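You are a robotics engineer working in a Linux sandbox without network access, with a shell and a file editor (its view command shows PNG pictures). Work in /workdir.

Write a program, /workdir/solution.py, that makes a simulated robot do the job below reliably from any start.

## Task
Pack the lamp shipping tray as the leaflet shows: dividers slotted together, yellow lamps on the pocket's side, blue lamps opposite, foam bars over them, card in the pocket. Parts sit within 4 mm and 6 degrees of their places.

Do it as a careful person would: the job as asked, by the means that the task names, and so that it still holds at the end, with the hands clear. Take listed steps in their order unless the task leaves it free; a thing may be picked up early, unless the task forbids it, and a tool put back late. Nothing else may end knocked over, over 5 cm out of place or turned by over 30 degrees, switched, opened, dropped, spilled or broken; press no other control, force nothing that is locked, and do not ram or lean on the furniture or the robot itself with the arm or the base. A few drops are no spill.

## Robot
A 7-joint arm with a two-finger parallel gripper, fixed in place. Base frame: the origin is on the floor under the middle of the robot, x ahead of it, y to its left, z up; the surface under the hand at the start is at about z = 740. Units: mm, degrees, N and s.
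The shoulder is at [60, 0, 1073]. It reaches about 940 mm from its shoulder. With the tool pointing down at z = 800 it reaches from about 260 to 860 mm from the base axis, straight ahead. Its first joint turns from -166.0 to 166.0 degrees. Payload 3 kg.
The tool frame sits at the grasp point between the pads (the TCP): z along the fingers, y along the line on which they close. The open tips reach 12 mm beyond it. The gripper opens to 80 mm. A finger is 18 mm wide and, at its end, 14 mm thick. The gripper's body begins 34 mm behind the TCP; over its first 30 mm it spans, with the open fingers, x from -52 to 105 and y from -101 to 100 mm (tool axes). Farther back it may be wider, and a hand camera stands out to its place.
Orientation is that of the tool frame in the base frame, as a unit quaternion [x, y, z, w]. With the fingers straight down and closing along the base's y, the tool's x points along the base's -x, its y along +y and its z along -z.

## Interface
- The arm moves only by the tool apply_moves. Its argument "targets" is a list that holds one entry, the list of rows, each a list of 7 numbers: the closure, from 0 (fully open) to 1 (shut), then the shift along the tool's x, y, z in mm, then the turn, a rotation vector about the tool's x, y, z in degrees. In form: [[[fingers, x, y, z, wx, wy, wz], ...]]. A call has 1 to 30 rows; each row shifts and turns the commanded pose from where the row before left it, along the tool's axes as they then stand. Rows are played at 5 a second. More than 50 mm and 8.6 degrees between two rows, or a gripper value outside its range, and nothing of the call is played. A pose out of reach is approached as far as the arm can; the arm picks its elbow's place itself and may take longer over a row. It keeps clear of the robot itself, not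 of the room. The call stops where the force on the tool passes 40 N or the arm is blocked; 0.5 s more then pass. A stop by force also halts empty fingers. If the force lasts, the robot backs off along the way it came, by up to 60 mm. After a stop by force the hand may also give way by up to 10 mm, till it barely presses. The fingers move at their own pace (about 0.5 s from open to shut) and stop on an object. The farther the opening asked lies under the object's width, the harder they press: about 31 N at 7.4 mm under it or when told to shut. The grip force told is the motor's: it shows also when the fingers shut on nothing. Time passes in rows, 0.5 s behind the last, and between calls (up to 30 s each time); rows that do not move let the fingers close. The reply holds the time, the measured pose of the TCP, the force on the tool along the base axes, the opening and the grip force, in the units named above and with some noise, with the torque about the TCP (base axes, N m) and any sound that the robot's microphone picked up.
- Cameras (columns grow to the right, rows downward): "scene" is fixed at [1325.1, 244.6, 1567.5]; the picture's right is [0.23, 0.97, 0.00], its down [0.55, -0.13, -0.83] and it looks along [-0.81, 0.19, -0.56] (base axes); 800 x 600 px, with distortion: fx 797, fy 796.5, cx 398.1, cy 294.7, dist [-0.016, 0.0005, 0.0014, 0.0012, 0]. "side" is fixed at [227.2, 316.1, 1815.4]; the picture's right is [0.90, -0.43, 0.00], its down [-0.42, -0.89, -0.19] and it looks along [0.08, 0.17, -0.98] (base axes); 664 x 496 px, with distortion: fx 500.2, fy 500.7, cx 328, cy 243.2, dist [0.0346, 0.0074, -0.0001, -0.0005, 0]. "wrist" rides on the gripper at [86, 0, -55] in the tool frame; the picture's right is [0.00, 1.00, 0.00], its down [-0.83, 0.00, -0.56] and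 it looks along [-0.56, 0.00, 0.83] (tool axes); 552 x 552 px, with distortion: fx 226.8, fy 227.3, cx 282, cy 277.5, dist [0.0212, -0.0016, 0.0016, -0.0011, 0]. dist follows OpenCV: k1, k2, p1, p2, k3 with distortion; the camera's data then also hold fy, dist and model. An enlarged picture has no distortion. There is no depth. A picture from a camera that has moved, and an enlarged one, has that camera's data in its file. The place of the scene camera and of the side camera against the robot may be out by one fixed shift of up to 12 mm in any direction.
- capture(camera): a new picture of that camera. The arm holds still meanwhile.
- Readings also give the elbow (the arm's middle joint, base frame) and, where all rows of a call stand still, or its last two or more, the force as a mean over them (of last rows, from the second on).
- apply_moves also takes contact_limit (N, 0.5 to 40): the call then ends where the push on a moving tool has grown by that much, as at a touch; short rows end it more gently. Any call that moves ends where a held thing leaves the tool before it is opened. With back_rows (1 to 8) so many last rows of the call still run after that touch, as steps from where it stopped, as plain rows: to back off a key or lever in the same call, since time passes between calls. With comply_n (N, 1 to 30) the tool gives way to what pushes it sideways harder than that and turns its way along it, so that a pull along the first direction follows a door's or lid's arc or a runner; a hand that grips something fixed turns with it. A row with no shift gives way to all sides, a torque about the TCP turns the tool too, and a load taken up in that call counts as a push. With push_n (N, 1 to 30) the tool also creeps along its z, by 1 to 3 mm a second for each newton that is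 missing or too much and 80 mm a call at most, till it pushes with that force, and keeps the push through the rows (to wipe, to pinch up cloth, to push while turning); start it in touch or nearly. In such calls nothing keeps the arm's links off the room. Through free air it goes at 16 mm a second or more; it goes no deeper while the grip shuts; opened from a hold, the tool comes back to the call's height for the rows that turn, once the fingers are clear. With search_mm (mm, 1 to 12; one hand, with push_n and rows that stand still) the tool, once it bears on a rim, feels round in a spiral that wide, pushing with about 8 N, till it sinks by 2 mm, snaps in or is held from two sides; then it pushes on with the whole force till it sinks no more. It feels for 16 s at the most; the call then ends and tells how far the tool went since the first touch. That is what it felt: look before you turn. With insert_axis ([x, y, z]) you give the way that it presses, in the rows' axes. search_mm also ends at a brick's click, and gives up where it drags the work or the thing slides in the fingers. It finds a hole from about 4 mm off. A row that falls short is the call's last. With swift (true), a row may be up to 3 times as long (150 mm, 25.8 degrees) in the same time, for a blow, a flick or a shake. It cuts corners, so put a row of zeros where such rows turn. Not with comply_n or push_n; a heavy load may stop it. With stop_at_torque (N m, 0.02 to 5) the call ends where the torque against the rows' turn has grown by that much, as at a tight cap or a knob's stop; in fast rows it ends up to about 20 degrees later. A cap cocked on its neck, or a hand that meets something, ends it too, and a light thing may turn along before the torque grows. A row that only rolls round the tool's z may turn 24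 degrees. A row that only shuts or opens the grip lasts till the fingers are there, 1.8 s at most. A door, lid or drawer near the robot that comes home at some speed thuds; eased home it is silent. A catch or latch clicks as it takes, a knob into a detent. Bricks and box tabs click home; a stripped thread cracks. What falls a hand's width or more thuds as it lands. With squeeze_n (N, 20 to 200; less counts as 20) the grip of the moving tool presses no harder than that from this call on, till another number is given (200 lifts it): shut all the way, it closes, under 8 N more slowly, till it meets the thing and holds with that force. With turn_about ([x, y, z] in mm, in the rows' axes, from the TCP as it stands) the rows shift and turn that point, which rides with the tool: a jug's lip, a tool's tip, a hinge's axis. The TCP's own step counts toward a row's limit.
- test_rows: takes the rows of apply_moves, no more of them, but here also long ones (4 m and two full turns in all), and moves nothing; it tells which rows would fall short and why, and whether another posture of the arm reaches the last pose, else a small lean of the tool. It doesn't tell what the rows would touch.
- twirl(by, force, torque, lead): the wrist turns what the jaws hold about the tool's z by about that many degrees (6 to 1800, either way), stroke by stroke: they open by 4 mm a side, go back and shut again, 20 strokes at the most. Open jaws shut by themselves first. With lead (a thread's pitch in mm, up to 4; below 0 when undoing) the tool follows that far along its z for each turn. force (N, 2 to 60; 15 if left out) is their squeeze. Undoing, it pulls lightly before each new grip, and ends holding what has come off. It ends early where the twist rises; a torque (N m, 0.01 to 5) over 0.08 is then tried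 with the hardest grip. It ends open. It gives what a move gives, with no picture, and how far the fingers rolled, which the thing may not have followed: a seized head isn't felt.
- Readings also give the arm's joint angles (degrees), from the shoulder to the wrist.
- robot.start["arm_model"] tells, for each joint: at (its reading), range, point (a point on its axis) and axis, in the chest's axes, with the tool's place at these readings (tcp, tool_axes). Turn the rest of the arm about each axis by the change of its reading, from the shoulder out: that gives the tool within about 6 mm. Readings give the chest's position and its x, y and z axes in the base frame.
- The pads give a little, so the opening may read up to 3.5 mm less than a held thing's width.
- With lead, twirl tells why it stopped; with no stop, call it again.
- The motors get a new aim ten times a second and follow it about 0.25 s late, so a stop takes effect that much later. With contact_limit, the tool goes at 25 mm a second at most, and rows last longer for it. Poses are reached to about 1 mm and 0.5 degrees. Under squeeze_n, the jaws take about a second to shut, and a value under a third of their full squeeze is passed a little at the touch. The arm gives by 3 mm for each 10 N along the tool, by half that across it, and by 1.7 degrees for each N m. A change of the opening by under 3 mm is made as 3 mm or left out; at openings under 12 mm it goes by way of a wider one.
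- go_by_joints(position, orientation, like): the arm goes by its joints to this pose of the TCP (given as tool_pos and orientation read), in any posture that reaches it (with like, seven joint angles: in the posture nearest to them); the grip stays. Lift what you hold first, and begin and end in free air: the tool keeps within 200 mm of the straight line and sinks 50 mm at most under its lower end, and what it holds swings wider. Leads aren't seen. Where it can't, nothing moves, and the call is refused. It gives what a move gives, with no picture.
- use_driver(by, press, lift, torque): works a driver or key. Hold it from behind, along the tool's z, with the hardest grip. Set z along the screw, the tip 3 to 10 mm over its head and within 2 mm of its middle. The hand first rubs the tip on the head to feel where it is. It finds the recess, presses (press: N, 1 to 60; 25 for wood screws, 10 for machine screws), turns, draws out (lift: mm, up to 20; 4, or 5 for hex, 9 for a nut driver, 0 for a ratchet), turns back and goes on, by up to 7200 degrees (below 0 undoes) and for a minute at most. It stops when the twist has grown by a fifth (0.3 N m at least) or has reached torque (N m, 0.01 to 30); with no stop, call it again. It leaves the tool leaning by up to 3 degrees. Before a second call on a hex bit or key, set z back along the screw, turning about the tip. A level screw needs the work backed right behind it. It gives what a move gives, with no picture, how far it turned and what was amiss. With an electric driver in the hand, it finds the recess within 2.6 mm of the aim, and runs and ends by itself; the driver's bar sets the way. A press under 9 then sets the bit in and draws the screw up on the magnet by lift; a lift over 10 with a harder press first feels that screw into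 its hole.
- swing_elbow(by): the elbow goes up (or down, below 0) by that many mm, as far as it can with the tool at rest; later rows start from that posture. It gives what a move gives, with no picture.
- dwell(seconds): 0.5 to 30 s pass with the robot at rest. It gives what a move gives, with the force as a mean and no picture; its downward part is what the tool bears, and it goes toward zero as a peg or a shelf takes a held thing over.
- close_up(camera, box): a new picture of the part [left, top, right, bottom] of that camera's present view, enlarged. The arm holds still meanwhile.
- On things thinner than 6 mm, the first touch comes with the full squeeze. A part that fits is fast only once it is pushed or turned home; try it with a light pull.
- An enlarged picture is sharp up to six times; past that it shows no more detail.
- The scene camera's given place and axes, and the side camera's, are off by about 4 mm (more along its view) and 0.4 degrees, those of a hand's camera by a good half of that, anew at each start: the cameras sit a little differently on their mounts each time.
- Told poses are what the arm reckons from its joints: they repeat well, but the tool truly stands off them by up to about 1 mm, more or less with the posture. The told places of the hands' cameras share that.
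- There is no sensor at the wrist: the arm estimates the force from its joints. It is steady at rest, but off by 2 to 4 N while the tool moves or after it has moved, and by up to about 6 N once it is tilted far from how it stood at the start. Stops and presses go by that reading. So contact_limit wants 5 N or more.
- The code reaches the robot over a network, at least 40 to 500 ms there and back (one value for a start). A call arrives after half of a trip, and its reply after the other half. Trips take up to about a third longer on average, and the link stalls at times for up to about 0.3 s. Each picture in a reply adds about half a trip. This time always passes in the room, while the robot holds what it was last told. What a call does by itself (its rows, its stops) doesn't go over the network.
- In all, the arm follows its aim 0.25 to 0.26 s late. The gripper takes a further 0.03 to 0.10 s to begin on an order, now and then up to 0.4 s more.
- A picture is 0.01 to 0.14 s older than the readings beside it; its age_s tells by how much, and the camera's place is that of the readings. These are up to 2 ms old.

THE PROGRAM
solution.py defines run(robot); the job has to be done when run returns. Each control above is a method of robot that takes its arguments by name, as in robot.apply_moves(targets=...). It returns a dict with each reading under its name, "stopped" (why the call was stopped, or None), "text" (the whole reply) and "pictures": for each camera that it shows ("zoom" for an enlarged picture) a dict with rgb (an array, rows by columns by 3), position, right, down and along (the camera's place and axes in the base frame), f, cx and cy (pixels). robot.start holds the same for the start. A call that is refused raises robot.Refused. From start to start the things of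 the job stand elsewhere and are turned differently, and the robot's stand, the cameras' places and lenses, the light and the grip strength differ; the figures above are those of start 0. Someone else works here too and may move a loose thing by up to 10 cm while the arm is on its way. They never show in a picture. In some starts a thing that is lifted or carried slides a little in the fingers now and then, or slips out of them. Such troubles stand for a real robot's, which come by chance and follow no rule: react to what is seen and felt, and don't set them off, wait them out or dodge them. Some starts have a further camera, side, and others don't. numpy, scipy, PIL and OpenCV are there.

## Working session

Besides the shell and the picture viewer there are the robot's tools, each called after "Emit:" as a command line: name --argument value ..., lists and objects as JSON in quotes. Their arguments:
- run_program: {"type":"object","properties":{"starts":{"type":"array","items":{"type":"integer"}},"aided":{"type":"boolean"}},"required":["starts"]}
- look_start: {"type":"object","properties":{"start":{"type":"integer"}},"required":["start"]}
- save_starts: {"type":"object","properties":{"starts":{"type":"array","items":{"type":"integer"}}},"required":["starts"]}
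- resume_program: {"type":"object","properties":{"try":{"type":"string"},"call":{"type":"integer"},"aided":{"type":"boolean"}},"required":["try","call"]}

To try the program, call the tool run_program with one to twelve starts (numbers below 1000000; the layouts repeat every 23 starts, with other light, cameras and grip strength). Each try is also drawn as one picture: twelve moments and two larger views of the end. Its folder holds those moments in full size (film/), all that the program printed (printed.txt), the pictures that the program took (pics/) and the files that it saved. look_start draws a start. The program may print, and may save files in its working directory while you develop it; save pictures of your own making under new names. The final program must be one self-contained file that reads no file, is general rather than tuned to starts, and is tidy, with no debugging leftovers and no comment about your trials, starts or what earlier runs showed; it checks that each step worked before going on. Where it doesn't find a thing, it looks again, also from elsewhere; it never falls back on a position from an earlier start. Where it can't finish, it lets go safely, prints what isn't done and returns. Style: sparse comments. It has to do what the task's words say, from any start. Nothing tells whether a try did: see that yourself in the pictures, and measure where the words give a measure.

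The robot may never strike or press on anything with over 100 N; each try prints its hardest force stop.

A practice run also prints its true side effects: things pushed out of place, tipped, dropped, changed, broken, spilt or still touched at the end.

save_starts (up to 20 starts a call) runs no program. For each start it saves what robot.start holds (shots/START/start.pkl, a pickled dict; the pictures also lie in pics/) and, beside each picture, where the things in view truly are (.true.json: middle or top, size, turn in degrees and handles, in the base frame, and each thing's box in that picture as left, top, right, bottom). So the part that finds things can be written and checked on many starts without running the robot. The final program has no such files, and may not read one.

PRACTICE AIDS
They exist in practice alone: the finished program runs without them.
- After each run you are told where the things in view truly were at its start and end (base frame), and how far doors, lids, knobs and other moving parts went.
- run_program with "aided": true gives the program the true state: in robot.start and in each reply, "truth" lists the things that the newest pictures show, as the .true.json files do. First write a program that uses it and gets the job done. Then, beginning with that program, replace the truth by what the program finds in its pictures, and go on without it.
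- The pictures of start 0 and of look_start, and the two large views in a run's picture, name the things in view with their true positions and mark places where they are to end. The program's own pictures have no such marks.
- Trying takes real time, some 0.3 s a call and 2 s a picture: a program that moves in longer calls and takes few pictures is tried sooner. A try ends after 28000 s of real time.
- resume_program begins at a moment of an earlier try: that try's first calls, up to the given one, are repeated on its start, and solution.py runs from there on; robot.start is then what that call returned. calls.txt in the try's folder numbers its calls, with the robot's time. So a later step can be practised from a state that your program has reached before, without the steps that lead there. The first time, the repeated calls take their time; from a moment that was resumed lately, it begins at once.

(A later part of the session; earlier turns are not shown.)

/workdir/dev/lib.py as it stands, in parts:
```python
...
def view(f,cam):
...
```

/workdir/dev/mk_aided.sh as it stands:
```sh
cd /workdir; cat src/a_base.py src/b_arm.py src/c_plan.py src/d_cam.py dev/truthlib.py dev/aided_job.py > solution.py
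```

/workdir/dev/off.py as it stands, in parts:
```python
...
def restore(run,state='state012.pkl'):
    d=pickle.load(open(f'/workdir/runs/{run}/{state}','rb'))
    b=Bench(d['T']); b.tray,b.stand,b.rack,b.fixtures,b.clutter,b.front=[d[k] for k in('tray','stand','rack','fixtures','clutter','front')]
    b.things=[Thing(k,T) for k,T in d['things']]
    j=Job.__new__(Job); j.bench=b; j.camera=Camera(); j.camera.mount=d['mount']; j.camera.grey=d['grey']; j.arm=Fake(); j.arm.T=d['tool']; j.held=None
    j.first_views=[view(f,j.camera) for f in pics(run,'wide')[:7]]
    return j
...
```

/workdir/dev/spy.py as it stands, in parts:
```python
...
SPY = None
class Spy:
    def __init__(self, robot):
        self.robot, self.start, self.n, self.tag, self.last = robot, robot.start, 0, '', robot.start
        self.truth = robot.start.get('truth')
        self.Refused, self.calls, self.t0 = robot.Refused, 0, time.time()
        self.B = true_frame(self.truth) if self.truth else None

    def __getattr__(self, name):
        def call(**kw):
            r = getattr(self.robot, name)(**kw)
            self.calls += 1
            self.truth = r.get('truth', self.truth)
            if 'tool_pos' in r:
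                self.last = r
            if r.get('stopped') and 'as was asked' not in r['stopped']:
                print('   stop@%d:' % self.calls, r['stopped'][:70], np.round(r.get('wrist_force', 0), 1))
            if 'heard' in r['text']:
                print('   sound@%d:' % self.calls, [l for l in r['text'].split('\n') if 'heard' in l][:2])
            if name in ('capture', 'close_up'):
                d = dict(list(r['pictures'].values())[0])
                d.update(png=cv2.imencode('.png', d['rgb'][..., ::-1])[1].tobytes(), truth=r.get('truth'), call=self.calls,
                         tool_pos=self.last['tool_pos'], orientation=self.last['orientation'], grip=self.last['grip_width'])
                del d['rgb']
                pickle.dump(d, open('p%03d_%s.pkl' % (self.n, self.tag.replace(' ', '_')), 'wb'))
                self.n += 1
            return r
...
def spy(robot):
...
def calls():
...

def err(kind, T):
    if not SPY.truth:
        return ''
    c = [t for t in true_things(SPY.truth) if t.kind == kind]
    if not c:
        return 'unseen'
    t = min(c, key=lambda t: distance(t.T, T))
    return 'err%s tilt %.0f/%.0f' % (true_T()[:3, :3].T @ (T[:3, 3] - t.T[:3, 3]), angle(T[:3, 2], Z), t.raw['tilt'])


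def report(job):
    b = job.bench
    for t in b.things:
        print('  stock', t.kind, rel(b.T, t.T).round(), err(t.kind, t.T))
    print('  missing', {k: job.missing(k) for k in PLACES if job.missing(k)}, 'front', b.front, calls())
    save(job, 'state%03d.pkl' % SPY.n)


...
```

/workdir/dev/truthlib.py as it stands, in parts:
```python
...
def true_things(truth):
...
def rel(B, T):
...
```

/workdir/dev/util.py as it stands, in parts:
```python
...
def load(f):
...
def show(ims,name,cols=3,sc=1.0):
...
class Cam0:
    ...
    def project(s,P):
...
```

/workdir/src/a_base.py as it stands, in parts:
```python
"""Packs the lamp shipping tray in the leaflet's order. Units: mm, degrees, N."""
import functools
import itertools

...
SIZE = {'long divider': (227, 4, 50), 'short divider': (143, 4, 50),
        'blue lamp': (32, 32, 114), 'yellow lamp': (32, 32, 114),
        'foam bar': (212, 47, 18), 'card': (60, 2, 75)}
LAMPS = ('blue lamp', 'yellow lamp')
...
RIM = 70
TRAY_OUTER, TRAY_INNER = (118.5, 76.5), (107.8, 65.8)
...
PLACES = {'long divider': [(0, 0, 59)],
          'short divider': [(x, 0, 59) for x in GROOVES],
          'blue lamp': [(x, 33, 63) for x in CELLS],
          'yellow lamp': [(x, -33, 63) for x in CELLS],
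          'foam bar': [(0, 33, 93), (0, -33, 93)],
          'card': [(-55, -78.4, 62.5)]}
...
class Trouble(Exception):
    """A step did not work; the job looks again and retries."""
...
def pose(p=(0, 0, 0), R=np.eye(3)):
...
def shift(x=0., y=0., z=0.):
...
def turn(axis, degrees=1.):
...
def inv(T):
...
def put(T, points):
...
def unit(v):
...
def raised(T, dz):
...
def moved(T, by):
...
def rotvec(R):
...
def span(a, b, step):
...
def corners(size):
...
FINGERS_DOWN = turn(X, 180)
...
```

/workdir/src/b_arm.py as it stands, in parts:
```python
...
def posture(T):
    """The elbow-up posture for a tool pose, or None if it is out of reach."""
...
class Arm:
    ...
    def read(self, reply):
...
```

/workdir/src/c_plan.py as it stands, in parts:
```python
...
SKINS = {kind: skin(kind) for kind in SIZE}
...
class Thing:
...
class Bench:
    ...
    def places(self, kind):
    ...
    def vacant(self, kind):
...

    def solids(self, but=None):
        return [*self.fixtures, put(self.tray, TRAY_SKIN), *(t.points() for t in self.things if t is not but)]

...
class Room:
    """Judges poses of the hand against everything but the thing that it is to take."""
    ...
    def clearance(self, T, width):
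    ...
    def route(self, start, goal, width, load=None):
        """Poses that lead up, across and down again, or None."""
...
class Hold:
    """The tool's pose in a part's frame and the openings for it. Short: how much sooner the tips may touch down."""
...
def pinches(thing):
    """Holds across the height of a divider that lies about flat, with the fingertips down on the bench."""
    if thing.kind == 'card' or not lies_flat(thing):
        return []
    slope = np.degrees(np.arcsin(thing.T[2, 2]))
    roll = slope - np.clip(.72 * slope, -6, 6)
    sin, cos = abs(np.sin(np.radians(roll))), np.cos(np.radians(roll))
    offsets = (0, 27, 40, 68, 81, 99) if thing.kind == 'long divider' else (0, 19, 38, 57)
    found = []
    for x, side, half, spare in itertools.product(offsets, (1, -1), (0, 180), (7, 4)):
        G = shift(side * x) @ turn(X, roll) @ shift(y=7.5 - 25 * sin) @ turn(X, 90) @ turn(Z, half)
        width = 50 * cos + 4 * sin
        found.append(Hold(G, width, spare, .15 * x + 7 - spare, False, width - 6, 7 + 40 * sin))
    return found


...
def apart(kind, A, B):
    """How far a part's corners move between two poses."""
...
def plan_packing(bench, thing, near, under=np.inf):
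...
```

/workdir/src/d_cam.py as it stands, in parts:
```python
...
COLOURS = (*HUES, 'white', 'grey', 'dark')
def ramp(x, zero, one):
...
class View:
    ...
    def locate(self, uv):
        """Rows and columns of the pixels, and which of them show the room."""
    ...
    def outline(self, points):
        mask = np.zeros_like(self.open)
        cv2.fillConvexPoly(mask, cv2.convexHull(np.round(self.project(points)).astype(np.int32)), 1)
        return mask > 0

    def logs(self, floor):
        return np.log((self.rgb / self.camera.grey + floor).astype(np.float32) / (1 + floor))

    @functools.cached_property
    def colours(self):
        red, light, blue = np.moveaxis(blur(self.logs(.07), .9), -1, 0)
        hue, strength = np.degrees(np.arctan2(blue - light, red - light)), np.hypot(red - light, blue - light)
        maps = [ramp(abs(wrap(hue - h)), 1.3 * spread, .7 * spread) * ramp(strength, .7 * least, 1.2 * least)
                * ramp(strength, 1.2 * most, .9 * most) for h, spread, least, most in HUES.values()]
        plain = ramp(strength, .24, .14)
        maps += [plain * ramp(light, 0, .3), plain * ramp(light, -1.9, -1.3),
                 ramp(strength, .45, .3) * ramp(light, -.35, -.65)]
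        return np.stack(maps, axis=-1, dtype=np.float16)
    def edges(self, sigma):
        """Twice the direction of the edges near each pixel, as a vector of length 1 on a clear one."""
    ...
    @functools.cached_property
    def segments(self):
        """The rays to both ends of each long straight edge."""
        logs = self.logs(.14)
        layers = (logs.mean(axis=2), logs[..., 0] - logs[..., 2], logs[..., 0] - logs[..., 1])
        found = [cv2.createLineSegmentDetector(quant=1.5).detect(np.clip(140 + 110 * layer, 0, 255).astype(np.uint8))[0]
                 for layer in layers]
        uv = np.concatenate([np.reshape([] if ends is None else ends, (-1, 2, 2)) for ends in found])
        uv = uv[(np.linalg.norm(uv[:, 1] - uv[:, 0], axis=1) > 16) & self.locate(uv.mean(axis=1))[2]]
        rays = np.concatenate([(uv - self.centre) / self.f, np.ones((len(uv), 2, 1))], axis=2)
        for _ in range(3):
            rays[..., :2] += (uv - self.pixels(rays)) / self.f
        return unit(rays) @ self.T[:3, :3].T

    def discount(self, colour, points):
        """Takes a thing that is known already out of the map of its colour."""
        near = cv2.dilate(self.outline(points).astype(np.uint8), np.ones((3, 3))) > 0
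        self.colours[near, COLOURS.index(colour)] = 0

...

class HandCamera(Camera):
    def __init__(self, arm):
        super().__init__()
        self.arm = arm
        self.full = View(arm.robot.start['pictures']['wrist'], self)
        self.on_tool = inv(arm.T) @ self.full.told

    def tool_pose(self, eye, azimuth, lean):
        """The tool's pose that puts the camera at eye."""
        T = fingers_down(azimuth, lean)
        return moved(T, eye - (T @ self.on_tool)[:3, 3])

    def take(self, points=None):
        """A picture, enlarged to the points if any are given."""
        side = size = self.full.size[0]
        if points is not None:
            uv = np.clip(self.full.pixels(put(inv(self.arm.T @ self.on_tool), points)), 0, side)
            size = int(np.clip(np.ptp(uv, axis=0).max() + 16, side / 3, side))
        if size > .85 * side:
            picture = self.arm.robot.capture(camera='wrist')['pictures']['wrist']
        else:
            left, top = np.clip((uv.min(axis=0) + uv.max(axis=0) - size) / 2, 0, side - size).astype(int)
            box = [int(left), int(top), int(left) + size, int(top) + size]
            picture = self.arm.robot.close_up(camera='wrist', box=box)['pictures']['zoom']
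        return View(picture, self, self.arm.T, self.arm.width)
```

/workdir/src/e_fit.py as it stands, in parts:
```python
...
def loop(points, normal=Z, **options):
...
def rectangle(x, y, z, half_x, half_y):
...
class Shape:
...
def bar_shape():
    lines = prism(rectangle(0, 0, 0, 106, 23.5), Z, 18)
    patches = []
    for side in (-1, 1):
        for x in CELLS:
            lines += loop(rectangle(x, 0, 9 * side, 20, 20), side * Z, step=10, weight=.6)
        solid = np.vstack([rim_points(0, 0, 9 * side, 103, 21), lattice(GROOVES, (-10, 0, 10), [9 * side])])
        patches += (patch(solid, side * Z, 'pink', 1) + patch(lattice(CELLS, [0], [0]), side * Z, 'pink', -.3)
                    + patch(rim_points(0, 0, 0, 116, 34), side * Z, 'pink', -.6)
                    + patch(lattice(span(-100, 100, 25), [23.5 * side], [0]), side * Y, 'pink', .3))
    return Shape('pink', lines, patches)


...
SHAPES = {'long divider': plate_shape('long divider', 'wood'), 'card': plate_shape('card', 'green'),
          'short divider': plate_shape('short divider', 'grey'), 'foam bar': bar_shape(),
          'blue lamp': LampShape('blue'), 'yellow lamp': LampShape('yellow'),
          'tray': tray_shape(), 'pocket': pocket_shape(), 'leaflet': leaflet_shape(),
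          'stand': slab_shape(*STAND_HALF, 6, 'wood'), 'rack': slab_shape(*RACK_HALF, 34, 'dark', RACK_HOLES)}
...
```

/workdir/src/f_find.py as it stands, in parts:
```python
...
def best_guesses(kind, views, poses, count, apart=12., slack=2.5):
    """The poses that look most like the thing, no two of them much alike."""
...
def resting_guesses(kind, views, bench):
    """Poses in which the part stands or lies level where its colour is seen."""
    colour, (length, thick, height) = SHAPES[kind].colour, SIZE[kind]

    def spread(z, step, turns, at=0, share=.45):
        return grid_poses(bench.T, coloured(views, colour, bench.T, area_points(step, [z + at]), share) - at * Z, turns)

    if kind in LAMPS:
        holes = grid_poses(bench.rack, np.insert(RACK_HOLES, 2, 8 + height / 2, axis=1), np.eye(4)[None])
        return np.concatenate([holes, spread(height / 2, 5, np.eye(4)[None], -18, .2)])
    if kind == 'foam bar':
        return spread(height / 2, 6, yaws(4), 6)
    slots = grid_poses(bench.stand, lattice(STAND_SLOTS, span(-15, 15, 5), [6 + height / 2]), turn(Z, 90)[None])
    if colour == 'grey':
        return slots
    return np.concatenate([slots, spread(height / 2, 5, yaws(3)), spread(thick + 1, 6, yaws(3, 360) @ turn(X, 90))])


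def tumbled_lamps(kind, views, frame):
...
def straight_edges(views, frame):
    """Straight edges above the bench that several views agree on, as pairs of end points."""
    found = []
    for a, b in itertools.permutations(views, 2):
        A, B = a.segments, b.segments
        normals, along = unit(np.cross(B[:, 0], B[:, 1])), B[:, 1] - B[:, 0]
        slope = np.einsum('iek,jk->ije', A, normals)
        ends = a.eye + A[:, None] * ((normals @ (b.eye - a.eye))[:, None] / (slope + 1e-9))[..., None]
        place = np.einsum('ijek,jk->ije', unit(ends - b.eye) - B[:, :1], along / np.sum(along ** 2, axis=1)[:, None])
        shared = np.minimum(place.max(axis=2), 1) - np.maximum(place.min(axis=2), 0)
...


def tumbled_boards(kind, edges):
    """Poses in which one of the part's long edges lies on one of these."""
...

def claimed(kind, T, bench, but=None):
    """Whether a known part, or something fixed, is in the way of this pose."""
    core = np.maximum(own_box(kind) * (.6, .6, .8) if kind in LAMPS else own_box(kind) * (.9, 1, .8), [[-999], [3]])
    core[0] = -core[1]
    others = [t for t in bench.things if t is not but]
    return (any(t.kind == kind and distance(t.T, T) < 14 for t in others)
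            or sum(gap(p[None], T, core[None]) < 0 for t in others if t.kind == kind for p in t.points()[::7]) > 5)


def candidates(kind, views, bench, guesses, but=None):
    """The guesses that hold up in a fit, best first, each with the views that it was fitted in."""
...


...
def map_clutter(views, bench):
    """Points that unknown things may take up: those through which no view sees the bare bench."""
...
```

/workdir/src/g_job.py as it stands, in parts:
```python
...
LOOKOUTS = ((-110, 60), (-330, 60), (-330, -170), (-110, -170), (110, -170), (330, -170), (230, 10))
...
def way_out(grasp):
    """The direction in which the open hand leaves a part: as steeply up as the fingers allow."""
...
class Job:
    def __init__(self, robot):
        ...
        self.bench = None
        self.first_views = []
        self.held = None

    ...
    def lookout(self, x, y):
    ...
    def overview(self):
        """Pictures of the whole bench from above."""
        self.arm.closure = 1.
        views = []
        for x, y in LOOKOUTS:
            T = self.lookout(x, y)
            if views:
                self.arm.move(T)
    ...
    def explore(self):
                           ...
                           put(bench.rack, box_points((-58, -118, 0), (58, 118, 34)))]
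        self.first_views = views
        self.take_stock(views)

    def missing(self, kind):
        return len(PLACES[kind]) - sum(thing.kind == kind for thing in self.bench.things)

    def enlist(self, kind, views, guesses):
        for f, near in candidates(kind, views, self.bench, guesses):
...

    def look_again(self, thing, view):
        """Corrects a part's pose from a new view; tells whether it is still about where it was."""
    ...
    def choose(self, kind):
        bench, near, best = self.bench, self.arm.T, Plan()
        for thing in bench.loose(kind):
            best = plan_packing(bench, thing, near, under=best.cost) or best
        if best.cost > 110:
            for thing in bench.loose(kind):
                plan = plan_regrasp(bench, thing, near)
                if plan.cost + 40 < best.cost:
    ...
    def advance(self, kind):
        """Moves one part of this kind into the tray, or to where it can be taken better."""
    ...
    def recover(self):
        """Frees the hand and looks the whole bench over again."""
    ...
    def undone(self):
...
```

```bash
cd /workdir; for s in 1 3 13; do echo == $s; grep -v "^       [bysfc]" runs/013_start$s/printed.txt | grep -v "stock.*\(lamp\|bar\|short\|card\)" | cut -c1-190 | head -40; done
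```

```text
== 1
leaflet [135. 159.   0.  15.   0.] e0.58 c0.64
calibrated 5 [-0.8  0.2  0.4 -0.   0. ] [ 0.5  0.8  2.9  0.  -0.  -0.2] 0.32700397355628075
stand [245. -50.   0.   0.   0.] e0.50 c0.37
rack [-235.  -50.    0.   -0.    0.] e0.67 c0.21
       long divider [361. -44.   2. -88.  90.] e0.39 c0.86
       long divider [363. -98.   2.  92.  90.] e0.46 c0.59
       long divider [361. -71.   4.  93.  91.] e0.35 c0.71
  stock long divider [361. -44.   2. -88.  90.] err[ 0.3 -0.1  0.4] tilt 90/90
  missing {} front -274.5 [call 45 p12 t54 real 57 cpu 28 313MB]
Looking again: no long divider within reach
[call 45 p12 t54 real 61 cpu 32 313MB]
       long divider [361. -43.   2.  92.  90.] e0.64 c0.90
       long divider [363. -98.   2.  92.  90.] e0.44 c0.59
       long divider [361. -71.   4.  93.  90.] e0.33 c0.71
  stock long divider [361. -43.   2.  92.  90.] err[0.4 0.2 0.4] tilt 90/90
  missing {} front -274.5 [call 81 p19 t119 real 97 cpu 50 365MB]
Looking again: no long divider within reach
[call 81 p19 t119 real 101 cpu 54 365MB]
       long divider [361. -43.   2.  92.  90.] e0.65 c0.90
       long divider [363. -98.   2.  92.  90.] e0.45 c0.60
       long divider [362. -78.   2.  92.  90.] e0.30 c0.68
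  stock long divider [361. -43.   2.  92.  90.] err[0.5 0.2 0.4] tilt 90/90
  missing {} front -274.5 [call 117 p26 t178 real 132 cpu 71 430MB]
Looking again: no long divider within reach
[call 117 p26 t178 real 137 cpu 76 430MB]
       long divider [361. -43.   2.  93.  90.] e0.64 c0.90
       long divider [363. -98.   2.  92.  90.] e0.44 c0.61
       long divider [362. -78.   2.  92.  90.] e0.30 c0.69
  stock long divider [361. -43.   2.  93.  90.] err[0.5 0.3 0.4] tilt 90/90
  missing {} front -274.5 [call 153 p33 t236 real 169 cpu 93 435MB]
Looking again: no long divider within reach
[call 153 p33 t236 real 173 cpu 97 435MB]
       long divider [361. -44.   2.  92.  90.] e0.65 c0.90
       long divider [363. -98.   2.  92.  90.] e0.45 c0.61
       long divider [361. -69.   4.  93.  90.] e0.34 c0.77
  stock long divider [361. -44.   2.  92.  90.] err[0.4 0.1 0.4] tilt 90/90
  missing {} front -274.5 [call 189 p40 t295 real 205 cpu 115 435MB]
Looking again: no long divider within reach
[call 189 p40 t295 real 210 cpu 119 435MB]
Stopped: no long divider within reach
== 3
leaflet [102. 174.   0.   5.   0.] e0.63 c0.81
calibrated 5 [ 0.3  0.5  0.8 -0.   0. ] [ 3.6 -2.9  2.1 -0.2  0.1  0.1] 0.2799655181017099
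stand [245. -50.   0.  -0.   0.] e0.45 c0.33
rack [-235.  -50.    0.    0.    0.] e0.66 c0.37
       long divider [357. -36.   6.  93.  97.] e0.63 c0.90
       long divider [360. -90.   2.  93.  90.] e0.38 c0.56
       long divider [359. -63.   2.  93.  90.] e0.29 c0.68
  stock long divider [357. -36.   6.  93.  97.] err[0.8 0.1 1.6] tilt 97/97
  missing {} front -274.5 [call 46 p12 t58 real 56 cpu 28 306MB]
long divider STAGE cost 130 G [-99.    6.6  -0.2] [  -0. -130. -125.] from [357. -36.   6.  93.  97.] to [-380. -258.    2.  -25.   90.] [call 46 p12 t58 real 57 cpu 29 306MB]
   look e0.55 c0.67 shift [-0.1  0.1 -0.2] err[ 0.7 -0.   1.7] tilt 98/97
   look e0.56 c0.54 shift [-0.4  0.2 -0.5] err[ 0.2 -0.4  1.9] tilt 97/97
   gripped 49.1 17.0 off [-0.2  0.2 -3.6] touched [-32.  39.   3. 113.   5.  31. -37.]
   in hand err[-0.4  1.   1.7] tilt 90/90
   rests e0.62 c0.80 [0.3 1.3 0.3 0.2 0.2] err[-0.7  0.8  2.1] tilt 90/90 true err[-0.8  1.2  0.8] tilt 90/90
long divider packs cost 54 G [-68.   0.  22.] [-0.  0.  0.] from [-380. -259.    3.  155.   90.] to [ 0.  0. 59.  0.  0.] [call 69 p15 t123 real 77 cpu 30 306MB]
   look e0.36 c0.22 shift [ 0.3 -0.3  0. ] err[-0.4  0.7  1.8] tilt 90/90
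       long divider [-344. -233.    5.  -86.   89.] e0.38 c0.24
       long divider [-370. -253.    1.   12.   90.] e0.41 c0.28
       long divider [-359. -198.    4.   21.   88.] e0.40 c0.32
   look e0.46 c0.17 shift [ 0.  -0.1 -0. ] err[-0.4  0.7  1.6] tilt 91/90
   gripped 3.4 30.8 off [0.1 0.2 0.5]  [  88.   60.  -16.  107.  -73.   81. -108.]
   in hand err[ 0.6 -0.   0.5] tilt 0/0
   down (0, 0) aim -6 touched height -0.7 [-1.6 -0.2  1.7] 3.4
   seated e0.58 c0.29 [0.4 0.3 0.  0.2 0. ]
   rests e0.58 c0.29 [0.4 0.3 0.  0.2 0. ] err[0.7 0.9 0.8] tilt 0/0 true err[0.3 0.5 0.8] tilt 0/0
The tray is packed.
END [call 91 p18 t166 real 95 cpu 33 496MB]
                                                                                                                                                                                              
== 13
leaflet [ 24. 145.   0.  -8.   0.] e0.65 c0.67
calibrated 5 [-0.3  0.7  0.6 -0.   0. ] [-0.8 -0.8  4.4  0.1  0.   0.1] 0.22472069792311888
stand [245. -50.   0.   0.   0.] e0.51 c0.41
rack [-235.  -50.    0.    0.    0.] e0.74 c0.22
       long divider [357. -33.  15.  98.  85.] e0.66 c0.90
       long divider [360. -52.  16.  98.  85.] e0.34 c0.72
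       long divider [368. -95.  15. -80.  85.] e0.28 c0.65
  stock long divider [357. -33.  15.  98.  85.] err[1.2 0.7 1.5] tilt 85/85
  missing {} front -274.5 [call 38 p12 t46 real 56 cpu 30 308MB]
long divider STAGE cost 116 G [99.   6.9  0.2] [  -0. -126. -129.] from [357. -33.  15.  98.  85.] to [ 360. -259.    2.  -25.   90.] [call 38 p12 t46 real 59 cpu 32 308MB]
   look e0.73 c0.60 shift [-0.2  0.3 -0.2] err[1.  0.6 1.9] tilt 86/85
   look e0.72 c0.56 shift [ 0.  -0.1 -0.2] err[0.9 0.6 1.7] tilt 86/85
   gripped 48.9 26.8 off [-0.6 -0.6 -0.4]  [ 24.  56.  -6.  79.   1.  47. -33.]
   in hand err[ 0.1 -0.6  0.8] tilt 90/90
   rests e0.72 c0.71 [-0.9  0.  -0.  -0.   0.4] err[0.2 0.4 0.6] tilt 90/90 true err[ 1.  -0.   0.6] tilt 90/90
long divider packs cost 66 G [-68.   0.  22.] [ -0. -12.   0.] from [ 359. -258.    2.  155.   90.] to [  0.   0.  59. 180.   0.] [call 59 p15 t105 real 76 cpu 33 308MB]
   look e0.47 c0.28 shift [0. 0. 0.] err[0.2 0.4 0.6] tilt 90/90
   look e0.52 c0.28 shift [-0.1  0.   0. ] err[0.1 0.4 0.6] tilt 90/90
   gripped 3.2 44.8 off [-0.9  0.2 -0.4]  [-30.  49.  -3. 134. 116.  94. -92.]
   in hand err[ 0.4 -0.  -0.4] tilt 0/0
   down (0, 0) aim -6 touched height -1.0 [-0.2 -1.3  2.2] 3.2
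   seated e0.63 c0.33 [0.4 0.2 0.  0.1 0. ]
   rests e0.63 c0.33 [0.4 0.2 0.  0.1 0. ] err[0.6 0.3 0.6] tilt 0/0 true err[1.  0.5 0.6] tilt 0/0
The tray is packed.
END [call 81 p18 t141 real 90 cpu 34 312MB]
                                                                                                                                                                                              
```

```bash
cd /workdir/dev; cat > p3.py <<'E'
from off import *
from util import Cam0,grid
j=restore('013_start1'); b=j.bench
th=[t for t in b.things if t.kind=='long divider'][0]
v=j.first_views[6]
xs=np.arange(250,480,.4); ys=np.arange(110,-200,-.4)
P=put(b.T,np.stack(list(np.meshgrid(xs,ys))+[np.zeros((len(ys),len(xs)))+3],-1))
ims=[]
for v in (j.first_views[6],j.first_views[5]):
    uv=v.project(P).astype(np.float32); im=cv2.remap(v.rgb,uv,None,cv2.INTER_CUBIC); im=(255*(im/255.)**.7).astype(np.uint8)
    ims.append(im)
im=ims[0].copy()
for p in put(inv(b.T),b.clutter): cv2.circle(im,(int((p[0]-250)/.4),int((110-p[1])/.4)),2,(255,0,0),-1)
show(ims+[im],'a',3,.8)
E
python3 p3.py
```

```text
(no output)
```

View /workdir/v/a.png

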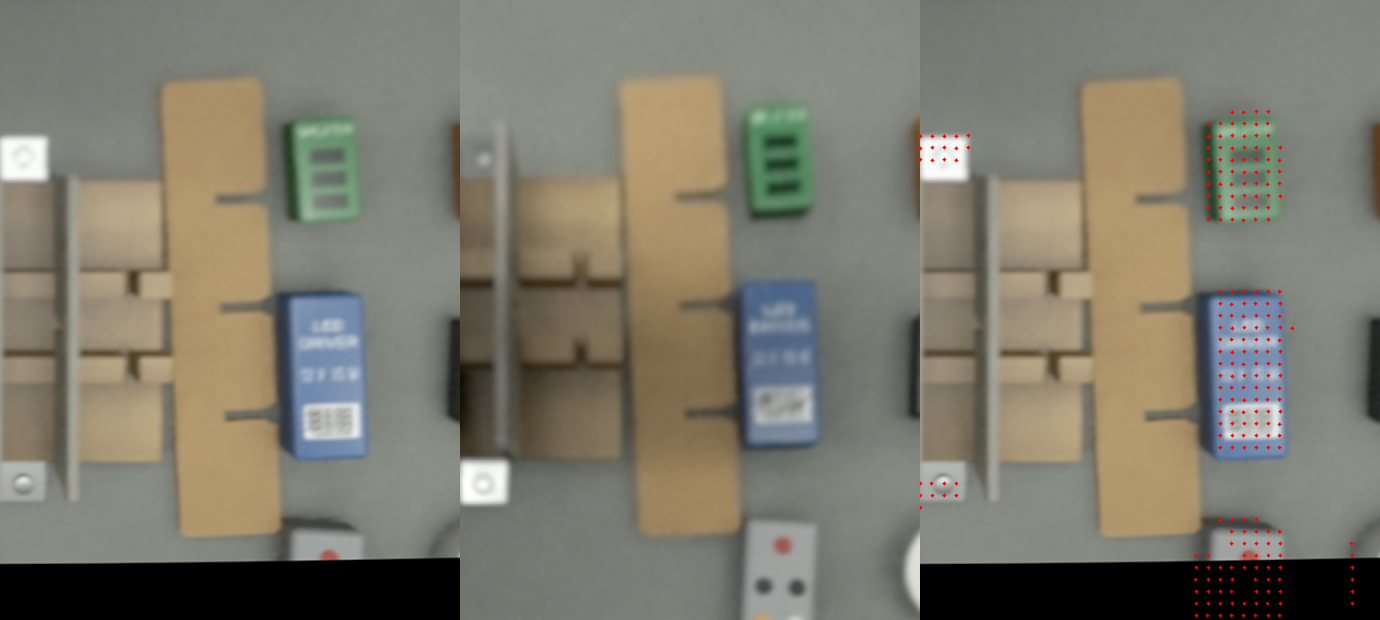

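```bash
cd /workdir; python3 - <<'E'
s=open('src/c_plan.py').read()
s=s.replace("""    offsets = (0, 27, 40, 68, 81, 99) if thing.kind == 'long divider' else (0, 19, 38, 57)
    found = []
    for x, side, half, spare in itertools.product(offsets, (1, -1), (0, 180), (7, 4)):
        G = shift(side * x) @ turn(X, roll) @ shift(y=7.5 - 25 * sin) @ turn(X, 90) @ turn(Z, half)
        width = 50 * cos + 4 * sin
        found.append(Hold(G, width, spare, .15 * x + 7 - spare, False, width - 6, 7 + 40 * sin))
""","""    end, width, found = SIZE[thing.kind][0] / 2 - 5, 50 * cos + 4 * sin, []
    for x, half, spare in itertools.product(span(-end, end, 4.5), (0, 180), (7, 4)):
        G = shift(x) @ turn(X, roll) @ shift(y=7.5 - 25 * sin) @ turn(X, 90) @ turn(Z, half)
        found.append(Hold(G, width, spare, (x / 22) ** 2 + 7 - spare, False, width - 8, 7 + 40 * sin))
""")
open('src/c_plan.py','w').write(s)
E
cd dev; cat > p2.py <<'E'
from off import *
for run,st in [('013_start1','state%03d.pkl'%k) for k in (12,19,26,33,40)]+[('013_start3','state012.pkl'),('013_start13','state012.pkl')]:
    j=restore(run,st); b=j.bench; th=[t for t in b.things if t.kind=='long divider'][0]
    t=time.time()
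    try: p=j.choose('long divider')
    except Trouble as e: print(run,e,time.time()-t); continue
    print(run,'%.0f'%p.cost,p.final,p.hold.G[:3,3],p.hold.approach,'clear',Room(b,th).clearance(raised(p.source@p.hold.G,p.hold.short),p.hold.approach),rel(b.T,p.target).round(),'%.1fs'%(time.time()-t))
    room=Room(b,th); th.T=p.target; q=plan_packing(b,th,j.arm.T); Tg=q.source@q.hold.G; po=posture(Tg)
    r=Room(b); out=way_out(Tg)
    r1=r.route(raised(p.target@p.hold.G,60),moved(Tg,70*out),20); b.things.remove(th); r2=Room(b).route(raised(Tg,10),raised(q.target,62)@q.hold.G,4,('long divider',q.hold.G))
    print('    then %.0f'%q.cost,q.hold.G[:3,3],rotvec((q.hold.G@FINGERS_DOWN)[:3,:3]).round(),{k:round(po[k]) for k in('twist','roll','stretch')},r1 and len(r1),r2 and len(r2))
E
python3 p2.py
```

```text
013_start1 111 False [108.5   7.5   0. ] 58.00000000000001 clear 7.586631770810939 [ 260. -258.    2.   25.   90.] 5.5s
    then 62 [40.  0. 22.] [ -0. -12.   0.] {'twist': 72, 'roll': -92, 'stretch': 432} 29 39
013_start1 108 False [108.5   7.5   0. ] 58.0 clear 7.778204471010724 [ 260. -258.    2.   25.   90.] 5.9s
    then 62 [40.  0. 22.] [ -0. -12.   0.] {'twist': 72, 'roll': -92, 'stretch': 432} 29 39
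013_start1 109 False [108.5   7.5   0. ] 58.0 clear 7.629300280048908 [ 260. -258.    2.   25.   90.] 4.9s
    then 62 [40.  0. 22.] [ -0. -12.   0.] {'twist': 72, 'roll': -92, 'stretch': 432} 29 39
013_start1 124 False [108.5   7.5   0. ] 64.0 clear 3.9901589586579576 [ 260. -258.    2.   25.   90.] 6.1s
    then 62 [40.  0. 22.] [ -0. -12.   0.] {'twist': 72, 'roll': -92, 'stretch': 432} 29 39
013_start1 125 False [108.5   7.5   0. ] 64.0 clear 3.7684580101262686 [ 260. -258.    2.   25.   90.] 6.1s
    then 62 [40.  0. 22.] [ -0. -12.   0.] {'twist': 72, 'roll': -92, 'stretch': 432} 29 39
013_start3 135 False [-95.21   6.61  -0.23] 64.11019004818384 clear 5.625643328446474 [-380. -258.    2.  -25.   90.] 1.0s
    then 55 [-68.   0.  22.] [-0.  0.  0.] {'twist': -83, 'roll': -106, 'stretch': 555} 29 40
013_start13 120 False [-108.5     6.92    0.16] 64.07873090012436 clear 10.885706090609307 [-380. -259.    2.  -25.   90.] 4.2s
    then 53 [-68.   0.  22.] [-0.  0.  0.] {'twist': -76, 'roll': -98, 'stretch': 497} 29 40
```

```bash
cd /workdir; python3 - <<'E'
s=open('src/a_base.py').read()
s=s.replace("import functools\n","import copy\nimport functools\n")
open('src/a_base.py','w').write(s)

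s=open('src/d_cam.py').read()
a=s.index("    def discount(self"); b=s.index("class HandCamera")
s=s[:a]+'''    def without(self, known):
        """A copy that lacks the colours of known things, given as pairs of colour and points."""
        rest = copy.copy(self)
        rest.colours = self.colours.copy()
        for colour, points in known:
            near = cv2.dilate(self.outline(points).astype(np.uint8), np.ones((3, 3))) > 0
            rest.colours[near, COLOURS.index(colour)] = 0
        return rest

    def since(self, earlier):
        """A copy that lacks the edges of an earlier picture from the same place."""
        news = copy.copy(self)
        old = np.sum(unit(self.thin_edges) * earlier.edges(2.2), axis=2, keepdims=True)
        news.thin_edges = self.thin_edges * ramp(old, .3, .12)
        return news


'''+s[b:]
s=s.replace('''    @functools.cached_property
    def segments(self):''','''    def segments(self):''')
s=s.replace('''        uv = uv[(np.linalg.norm(uv[:, 1] - uv[:, 0], axis=1) > 16) & self.locate(uv.mean(axis=1))[2]]
''','''        v, u, _ = self.locate(np.linspace(uv[:, 0], uv[:, 1], 9))
        support = np.linalg.norm(self.edges(1)[v, u], axis=2).mean(axis=0)
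        uv = uv[(np.linalg.norm(uv[:, 1] - uv[:, 0], axis=1) > 16) & (support > .25)]
''')
open('src/d_cam.py','w').write(s)

s=open('src/e_fit.py').read()
s=s.replace("    return Shape('pink', lines, patches)","    return Shape('pink', lines, patches, loop(rectangle(0, 0, 0, 106, 23.5), step=16))")
open('src/e_fit.py','w').write(s)

s=open('src/f_find.py').read()
s=s.replace('''    for a, b in itertools.permutations(views, 2):
        A, B = a.segments, b.segments
''','''    for (a, A), (b, B) in itertools.permutations([(view, view.segments()) for view in views], 2):
''')
s=s.replace('''        return np.concatenate([holes, spread(''','''        cells = [place for row in LAMPS for place in bench.places(row)]
        return np.concatenate([holes, cells, spread(''')
s=s.replace('''    if colour == 'grey':
        return slots
''','''    slots = np.concatenate([slots, bench.places(kind)])
    if colour == 'grey':
        return slots
''')
a=s.index("def claimed"); b=s.index("def candidates")
s=s[:a]+'''def claimed(kind, T, bench, but=None):
    """Whether a known part of the same shape takes up this pose."""
    half = np.add(SIZE[kind], 4) / 2
    return any((abs(put(inv(T) @ t.T, .6 * SKINS[kind])) < half).all(axis=1).mean() > .25
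               for t in bench.things if t is not but and SIZE[t.kind] == SIZE[kind])


'''+s[b:]
s=s.replace("def candidates(kind, views, bench, guesses, but=None):","def candidates(kind, views, bench, guesses):")
open('src/f_find.py','w').write(s)

s=open('src/c_plan.py').read()
s=s.replace('''    def solids(self''','''    def over_tray(self, thing):
        return (abs(put(inv(self.tray), thing.points())[:, :2]) < TRAY_INNER).all(axis=1).any()

    def solids(self''')
open('src/c_plan.py','w').write(s)

s=open('src/g_job.py').read()
s=s.replace('''        self.arm.closure = 1.
        views = []
        for x, y in LOOKOUTS:
            T = self.lookout(x, y)
''','''        self.arm.closure = 1.
        self.lookouts = self.lookouts or [self.lookout(x, y) for x, y in LOOKOUTS]
        views = []
        for T in self.lookouts:
''')
s=s.replace("        self.first_views = []\n","        self.lookouts, self.first_views = [], []\n")
s=s.replace('''        self.first_views = views
        self.take_stock(views)
''','''        self.take_stock(views)
        self.first_views = views
''')
a=s.index("    def enlist"); b=s.index("    def look_again")
s=s[:a]+'''    def unexplained(self, kind, views):
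        bench = self.bench
        known = [(SHAPES[t.kind].colour, t.points()) for t in bench.things if t.kind == kind != 'short divider']
        known += [('wood', put(bench.tray, corners((240, 156, RIM)) + RIM / 2 * Z)),
                  ('wood', put(bench.stand, corners((170, 141, 6)) + 3 * Z))]
        return [view.without(known) for view in views]

    def enlist(self, kind, views, guesses):
        for f, near in candidates(kind, views, self.bench, guesses):
            if self.missing(kind) and not claimed(kind, f.T, self.bench):
                self.bench.things.append(Thing(kind, f.T, near[:3]))

    def take_stock(self, views):
        """Finds every part that is not in its place yet."""
        bench = self.bench
        loose = [thing for kind in PLACES for thing in bench.loose(kind)]
        bench.things = [thing for thing in bench.things if thing not in loose]
        for kind in PLACES:
            if self.missing(kind):
                rest = self.unexplained(kind, views)
                poses = resting_guesses(kind, rest, bench)
                self.enlist(kind, views, best_guesses(kind, rest, poses, self.missing(kind) + 4, 25))
            if self.missing(kind):
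                rest = self.unexplained(kind, views)
                if kind in LAMPS:
                    poses = tumbled_lamps(kind, rest, bench.T)
                else:
                    rest = [view.since(first) for view, first in zip(rest, self.first_views)] or rest
                    poses = tumbled_boards(kind, straight_edges(rest, bench.T))
                self.enlist(kind, views, best_guesses(kind, rest, poses, 12))
        bench.clutter = map_clutter(views, bench)
        report(self)  #D

'''+s[b:]
s=s.replace('''        for thing in bench.loose(kind):
            best = plan_packing(bench, thing, near, under=best.cost) or best
        if best.cost > 110:
            for thing in bench.loose(kind):
''','''        things = list(filter(bench.over_tray, bench.loose(kind))) or bench.loose(kind)
        if not things:
            raise Trouble(f'no {kind} in sight')
        for thing in things:
            best = plan_packing(bench, thing, near, under=best.cost) or best
        if best.cost > 110:
            for thing in things:
''')
open('src/g_job.py','w').write(s)
E
cat > dev/drop.py <<'E'


# DEV: drops parts on purpose
DROP_KINDS = __KINDS__
DROP_ROWS = __ROWS__
_travel, _undone, _choose = Job.travel, Job.undone, Job.choose
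DROPS = dict(n=0, skip=set(), rng=None, last=None)


def travel(self, goal, load=None):
    if DROPS['rng'] is None:
        DROPS['rng'] = np.random.default_rng(int(self.robot.start['pictures']['scene']['rgb'].sum()))
    key = load and (load[0], len(self.bench.vacant(load[0])))
    if load and load[0] in DROP_KINDS and key != DROPS['last']:
        DROPS['last'] = key
        poses = Room(self.bench).route(self.arm.T, goal, self.arm.width, load)
        k = min(int(DROPS['rng'].integers(*DROP_ROWS)), len(poses) - 2)
        poses = poses[:k + 2]
        steps = [inv(A) @ B for A, B in zip([self.arm.T] + poses, poses)]
        wide = 1 - (self.held.hold.width + 5) / 80
        rows = [[self.arm.closure if i < k else wide, *map(float, S[:3, 3]), *map(float, rotvec(S[:3, :3]))] for i, S in enumerate(steps)]
        self.arm.read(self.robot.apply_moves(targets=[rows[:30]]))
        self.arm.closure, self.held = wide, None
        DROPS['n'] += 1
        print('DROP', load[0], 'row', k, 'at', rel(self.bench.T, self.arm.T)[:3].round())
        raise Trouble('dropped')
    _travel(self, goal, load)


def job_run(self):
    self.explore()
    fails = 0
    for _ in range(70):
        todo = [k for k in self.undone() if k not in DROPS['skip']]
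        if not todo or list(PLACES).index(todo[0]) > max(map(list(PLACES).index, DROP_KINDS)):
            break
        try:
            self.advance(todo[0])
        except Trouble as trouble:
            print('Looking again:', trouble, calls())
            if str(trouble) != 'dropped':
                fails += 1
                if fails > 3:
                    break
                if str(trouble).startswith('no ') and 'free' not in str(trouble):
                    DROPS['skip'].add(todo[0])
                    continue
            self.recover()
            for t in true_things(SPY.seen):
                if t.raw['tilt'] > 4:
                    print('  TRUE', t.kind, rel(self.bench.T, t.T)[:4].round(), t.raw['tilt'])


Job.travel, Job.run = travel, job_run
E
cat > dev/mkdrop.sh <<'E'
cd /workdir; sed "s/__KINDS__/$1/; s/__ROWS__/$2/" dev/drop.py > /tmp/drop.py; sh dev/mk.sh dev /tmp/drop.py
E
python3 - <<'E'
s=open('/workdir/dev/spy.py').read()
s=s.replace("""            self.truth = r.get('truth', self.truth)
""","""            self.truth = r.get('truth', self.truth)
            if name == 'capture' and self.tag == 'wide':
                self.wides = (self.wides + [r.get('truth') or []])[-7:]
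                self.seen = sum(self.wides, [])
""").replace("        self.B = true","        self.wides, self.seen = [], []\n        self.B = true")
s=s.replace("""        print('  stock', t.kind, rel(b.T, t.T).round(), err(t.kind, t.T))""","""        if t in b.loose(t.kind):
            print('  stock', t.kind, rel(b.T, t.T).round(), err(t.kind, t.T, SPY.seen))""")
s=s.replace("def err(kind, T):","def err(kind, T, truth=None):").replace("true_things(SPY.truth) if t.kind == kind]","true_things(truth or SPY.truth) if t.kind == kind]")
open('/workdir/dev/spy.py','w').write(s)
s=open('/workdir/dev/off.py').read()
s=s.replace("j.held=None","j.held=None; j.lookouts=[]")
open('/workdir/dev/off.py','w').write(s)
E
cat > dev/p4.py <<'E'
from off import *
for run in sys.argv[1:]:
    j=restore(run); old=j.bench.things; j.bench.things=[]; views=j.first_views; j.first_views=[]
    t=time.time(); j.take_stock(views)
    print(run,len(j.bench.things),'%.1fs'%(time.time()-t),max(min([apart(a.kind,a.T,b.T) for b in j.bench.things if b.kind==a.kind]+[99]) for a in old))
E
cd dev; python3 p4.py 013_start1 013_start3 013_start13 012_start8 011_start6; cd ..; sh dev/mkdrop.sh "('long divider', 'short divider')" "(3, 12)"
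```

```text
013_start1 15 23.2s 0.537942555937935
013_start3 15 24.9s 0.3157782818173725
013_start13 15 23.7s 0.2883763448029076
012_start8 15 26.4s 0.8244554424357137
011_start6 15 20.5s 0.2627566084162785
1842 solution.py
```

```bash
cd /workdir; sed -i "s/if t.kind == kind != 'short divider'\]/if t.kind == kind]/" src/g_job.py; sh dev/mkdrop.sh "('long divider', 'short divider')" "(4, 12)"; cat > dev/dsum.sh <<'E'
cd /workdir; for d in runs/$1_start*; do echo "== $d"; grep -E "DROP|TRUE|Looking|Stopped|MOVED|STAGE|missing \{'|stop@|END|Not done|down \([^0]|down \(0, [^0]|Error|line |stock.*tilt ([1-9][0-9]*/|[0-9]*/[1-9][0-9]|[0-9]*/[3-9])" $d/printed.txt | grep -v "dropped" | sed 's/ real.*\]//; s/  */ /g' | cut -c1-${2:-150} | head -${3:-40}; done
E
```

```text
1842 solution.py
```

Emit:
run_program --starts '[1,15,16,17]' --aided true

```text
start 1: the program ran to its end; ended at 524 s after 347 calls; force stops 0; side effects: none; picture: runs/014_start1/film.png
truly, at the start (base frame, mm): long divider middle [676.0, 139.0, 742.0], turned 48.0 degrees; short divider middle [567.0, 239.0, 771.0], turned 45.0 degrees; short divider middle [590.0, 216.0, 771.0], turned 45.0 degrees; short divider middle [614.0, 192.0, 771.0], turned 45.0 degrees; green batch card middle [544.0, 262.0, 783.0], turned 45.0 degrees; yellow stick lamp middle [55.0, 514.0, 797.0], turned 37.0 degrees; yellow stick lamp middle [254.0, 701.0, 797.0], turned -21.0 degrees; yellow stick lamp middle [426.0, 641.0, 797.0], turned 53.0 degrees; yellow stick lamp middle [137.0, 603.0, 797.0], turned -20.0 degrees; pink foam bar middle [304.0, 278.0, 749.0], turned -37.0 degrees; blue stick lamp middle [479.0, 730.0, 797.0], turned -118.0 degrees; blue stick lamp middle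 [179.0, 380.0, 797.0], turned 91.0 degrees; blue stick lamp middle [250.0, 600.0, 805.0], turned -45.0 degrees; blue stick lamp middle [205.0, 668.0, 797.0], turned 107.0 degrees; pink foam bar middle [360.0, 332.0, 749.0], turned -45.0 degrees; lamp shipping tray middle [450.0, 422.0, 775.0], turned -45.0 degrees
truly, at the end (base frame, mm): long divider middle [452.0, 424.0, 799.0], turned -45.0 degrees; short divider middle [490.0, 386.0, 799.0], turned 45.0 degrees; short divider middle [452.0, 424.0, 799.0], turned 45.0 degrees; short divider middle [414.0, 462.0, 799.0], turned 45.0 degrees; green batch card middle [544.0, 262.0, 783.0], turned 45.0 degrees; yellow stick lamp middle [55.0, 514.0, 797.0], turned 37.0 degrees; yellow stick lamp middle [254.0, 701.0, 797.0], turned -21.0 degrees; yellow stick lamp middle [426.0, 641.0, 797.0], turned 53.0 degrees; yellow stick lamp middle [137.0, 603.0, 797.0], turned -20.0 degrees; pink foam bar middle [304.0, 278.0, 749.0], turned -37.0 degrees; blue stick lamp middle [479.0, 730.0, 797.0], turned -118.0 degrees; blue stick lamp middle [179.0, 380.0, 797.0], turned 91.0 degrees; blue stick lamp middle [250.0, 600.0, 805.0], turned -45.0 degrees; blue stick lamp middle [205.0, 668.0, 797.0], turned 107.0 degrees; pink foam bar middle [360.0, 332.0, 749.0], turned -45.0 degrees; lamp shipping tray middle [450.0, 422.0, 775.0], turned -45.0 degrees

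start 15: the program ran to its end; ended at 536 s after 321 calls; force stops 1, the hardest at 40 N; side effects: ship cross1 on the floor; picture: runs/014_start15/film.png
truly, at the start (base frame, mm): long divider middle [690.0, 159.0, 765.0], turned 40.0 degrees; short divider middle [567.0, 239.0, 771.0], turned 45.0 degrees; short divider middle [590.0, 216.0, 771.0], turned 45.0 degrees; short divider middle [614.0, 192.0, 771.0], turned 45.0 degrees; green batch card middle [544.0, 262.0, 783.0], turned 45.0 degrees; yellow stick lamp middle [388.0, 667.0, 797.0], turned 67.0 degrees; yellow stick lamp middle [97.0, 475.0, 797.0], turned -6.0 degrees; yellow stick lamp middle [112.0, 577.0, 797.0], turned 55.0 degrees; yellow stick lamp middle [139.0, 642.0, 797.0], turned -154.0 degrees; pink foam bar middle [216.0, 329.0, 749.0], turned 127.0 degrees; blue stick lamp middle [213.0, 667.0, 797.0], turned -170.0 degrees; blue stick lamp middle [206.0, 556.0, 805.0], turned -45.0 degrees; blue stick lamp middle [400.0, 788.0, 797.0], turned -82.0 degrees; blue stick lamp middle [293.0, 644.0, 805.0], turned -45.0 degrees; pink foam bar middle [333.0, 325.0, 749.0], turned -45.0 degrees; yellow lead middle [73.0, 660.0, 743.0]
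truly, at the end (base frame, mm): long divider middle [452.0, 424.0, 799.0], turned 135.0 degrees; short divider middle [490.0, 386.0, 799.0], turned 45.0 degrees; short divider middle [406.0, -222.0, 2.0], turned 72.0 degrees; short divider middle [414.0, 463.0, 799.0], turned 45.0 degrees; green batch card middle [544.0, 262.0, 783.0], turned 45.0 degrees; yellow stick lamp middle [388.0, 667.0, 797.0], turned 67.0 degrees; yellow stick lamp middle [97.0, 475.0, 797.0], turned -6.0 degrees; yellow stick lamp middle [112.0, 577.0, 797.0], turned 55.0 degrees; yellow stick lamp middle [139.0, 642.0, 797.0], turned -154.0 degrees; pink foam bar middle [216.0, 329.0, 749.0], turned 127.0 degrees; blue stick lamp middle [213.0, 667.0, 797.0], turned -170.0 degrees; blue stick lamp middle [206.0, 556.0, 805.0], turned -45.0 degrees; blue stick lamp middle [400.0, 788.0, 797.0], turned -82.0 degrees; blue stick lamp middle [293.0, 644.0, 805.0], turned -45.0 degrees; pink foam bar middle [333.0, 325.0, 749.0], turned -45.0 degrees; splitter middle [758.0, 154.0, 748.0], turned -41.0 degrees

start 16: the program ran to its end; ended at 226 s after 154 calls; force stops 0; side effects: none; picture: runs/014_start16/film.png
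truly, at the start (base frame, mm): long divider middle [637.0, 169.0, 771.0], turned 45.0 degrees; short divider middle [567.0, 239.0, 771.0], turned 45.0 degrees; short divider middle [590.0, 216.0, 771.0], turned 45.0 degrees; short divider middle [614.0, 192.0, 771.0], turned 45.0 degrees; green batch card middle [544.0, 262.0, 783.0], turned 45.0 degrees; yellow stick lamp middle [60.0, 490.0, 797.0], turned 55.0 degrees; yellow stick lamp middle [120.0, 592.0, 797.0], turned 142.0 degrees; yellow stick lamp middle [542.0, 536.0, 797.0], turned -20.0 degrees; yellow stick lamp middle [399.0, 706.0, 797.0], turned 30.0 degrees; pink foam bar middle [302.0, 287.0, 749.0], turned -39.0 degrees; blue stick lamp middle [110.0, 421.0, 797.0], turned 103.0 degrees; blue stick lamp middle [185.0, 384.0, 797.0], turned -21.0 degrees; blue stick lamp middle [339.0, 755.0, 797.0], turned -64.0 degrees; blue stick lamp middle [199.0, 672.0, 797.0], turned 142.0 degrees; pink foam bar middle [360.0, 332.0, 749.0], turned -45.0 degrees; lamp shipping tray middle [450.0, 422.0, 775.0], turned -45.0 degrees
truly, at the end (base frame, mm): long divider middle [452.0, 424.0, 799.0], turned 135.0 degrees; short divider middle [567.0, 239.0, 771.0], turned 45.0 degrees; short divider middle [590.0, 216.0, 771.0], turned 45.0 degrees; short divider middle [486.0, 383.0, 825.0], turned 44.0 degrees; green batch card middle [543.0, 263.0, 783.0], turned 45.0 degrees; yellow stick lamp middle [60.0, 490.0, 797.0], turned 55.0 degrees; yellow stick lamp middle [120.0, 592.0, 797.0], turned 142.0 degrees; yellow stick lamp middle [542.0, 536.0, 797.0], turned -20.0 degrees; yellow stick lamp middle [399.0, 706.0, 797.0], turned 30.0 degrees; pink foam bar middle [302.0, 287.0, 749.0],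 turned -39.0 degrees; blue stick lamp middle [110.0, 421.0, 797.0], turned 103.0 degrees; blue stick lamp middle [185.0, 384.0, 797.0], turned -21.0 degrees; blue stick lamp middle [339.0, 755.0, 797.0], turned -64.0 degrees; blue stick lamp middle [199.0, 672.0, 797.0], turned 142.0 degrees; pink foam bar middle [360.0, 332.0, 749.0], turned -45.0 degrees; leaflet middle [698.0, 591.0, 873.0], turned -49.0 degrees

start 17: the program ran to its end; ended at 233 s after 163 calls; force stops 0; side effects: none; picture: runs/014_start17/film.png
truly, at the start (base frame, mm): long divider middle [726.0, -317.0, 765.0], turned 12.0 degrees; short divider middle [670.0, -182.0, 771.0], turned 0.0 degrees; short divider middle [670.0, -215.0, 771.0], turned 0.0 degrees; short divider middle [670.0, -248.0, 771.0], turned 0.0 degrees; green batch card middle [670.0, -149.0, 783.0], turned 0.0 degrees; yellow stick lamp middle [480.0, 247.0, 797.0], turned -99.0 degrees; yellow stick lamp middle [507.0, 333.0, 797.0], turned -65.0 degrees; yellow stick lamp middle [874.0, 273.0, 797.0], turned 45.0 degrees; yellow stick lamp middle [864.0, 103.0, 797.0], turned 177.0 degrees; pink foam bar middle [508.0, 22.0, 749.0], turned -93.0 degrees; blue stick lamp middle [571.0, 400.0, 797.0], turned 149.0 degrees; blue stick lamp middle [646.0, 375.0, 797.0], turned 23.0 degrees; blue stick lamp middle [701.0, 298.0, 805.0], turned -90.0 degrees; blue stick lamp middle [832.0, 193.0, 797.0], turned -18.0 degrees; pink foam bar middle [587.0, 6.0, 749.0], turned -93.0 degrees; lamp shipping tray middle [716.0, 30.0, 775.0], turned -90.0 degrees
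truly, at the end (base frame, mm): long divider middle [720.0, 30.0, 799.0], turned 90.0 degrees; short divider middle [670.0, -182.0, 771.0], turned 0.0 degrees; short divider middle [670.0, -215.0, 771.0], turned 0.0 degrees; short divider middle [697.0, -72.0, 822.0], turned -12.0 degrees; green batch card middle [670.0, -149.0, 783.0], turned 0.0 degrees; yellow stick lamp middle [480.0, 247.0, 797.0], turned -99.0 degrees; yellow stick lamp middle [507.0, 333.0, 797.0], turned -65.0 degrees; yellow stick lamp middle [874.0, 273.0, 797.0], turned 45.0 degrees; yellow stick lamp middle [864.0, 103.0, 797.0], turned 177.0 degrees; pink foam bar middle [508.0, 22.0, 749.0], turned -93.0 degrees; blue stick lamp middle [571.0, 400.0, 797.0], turned 149.0 degrees; blue stick lamp middle [646.0, 375.0, 797.0], turned 23.0 degrees; blue stick lamp middle [701.0, 298.0, 805.0], turned -90.0 degrees; blue stick lamp middle [832.0, 193.0, 797.0], turned -18.0 degrees; pink foam bar middle [587.0, 6.0, 749.0], turned -93.0 degrees; splitter middle [745.0, -377.0, 748.0], turned -86.0 degrees
```

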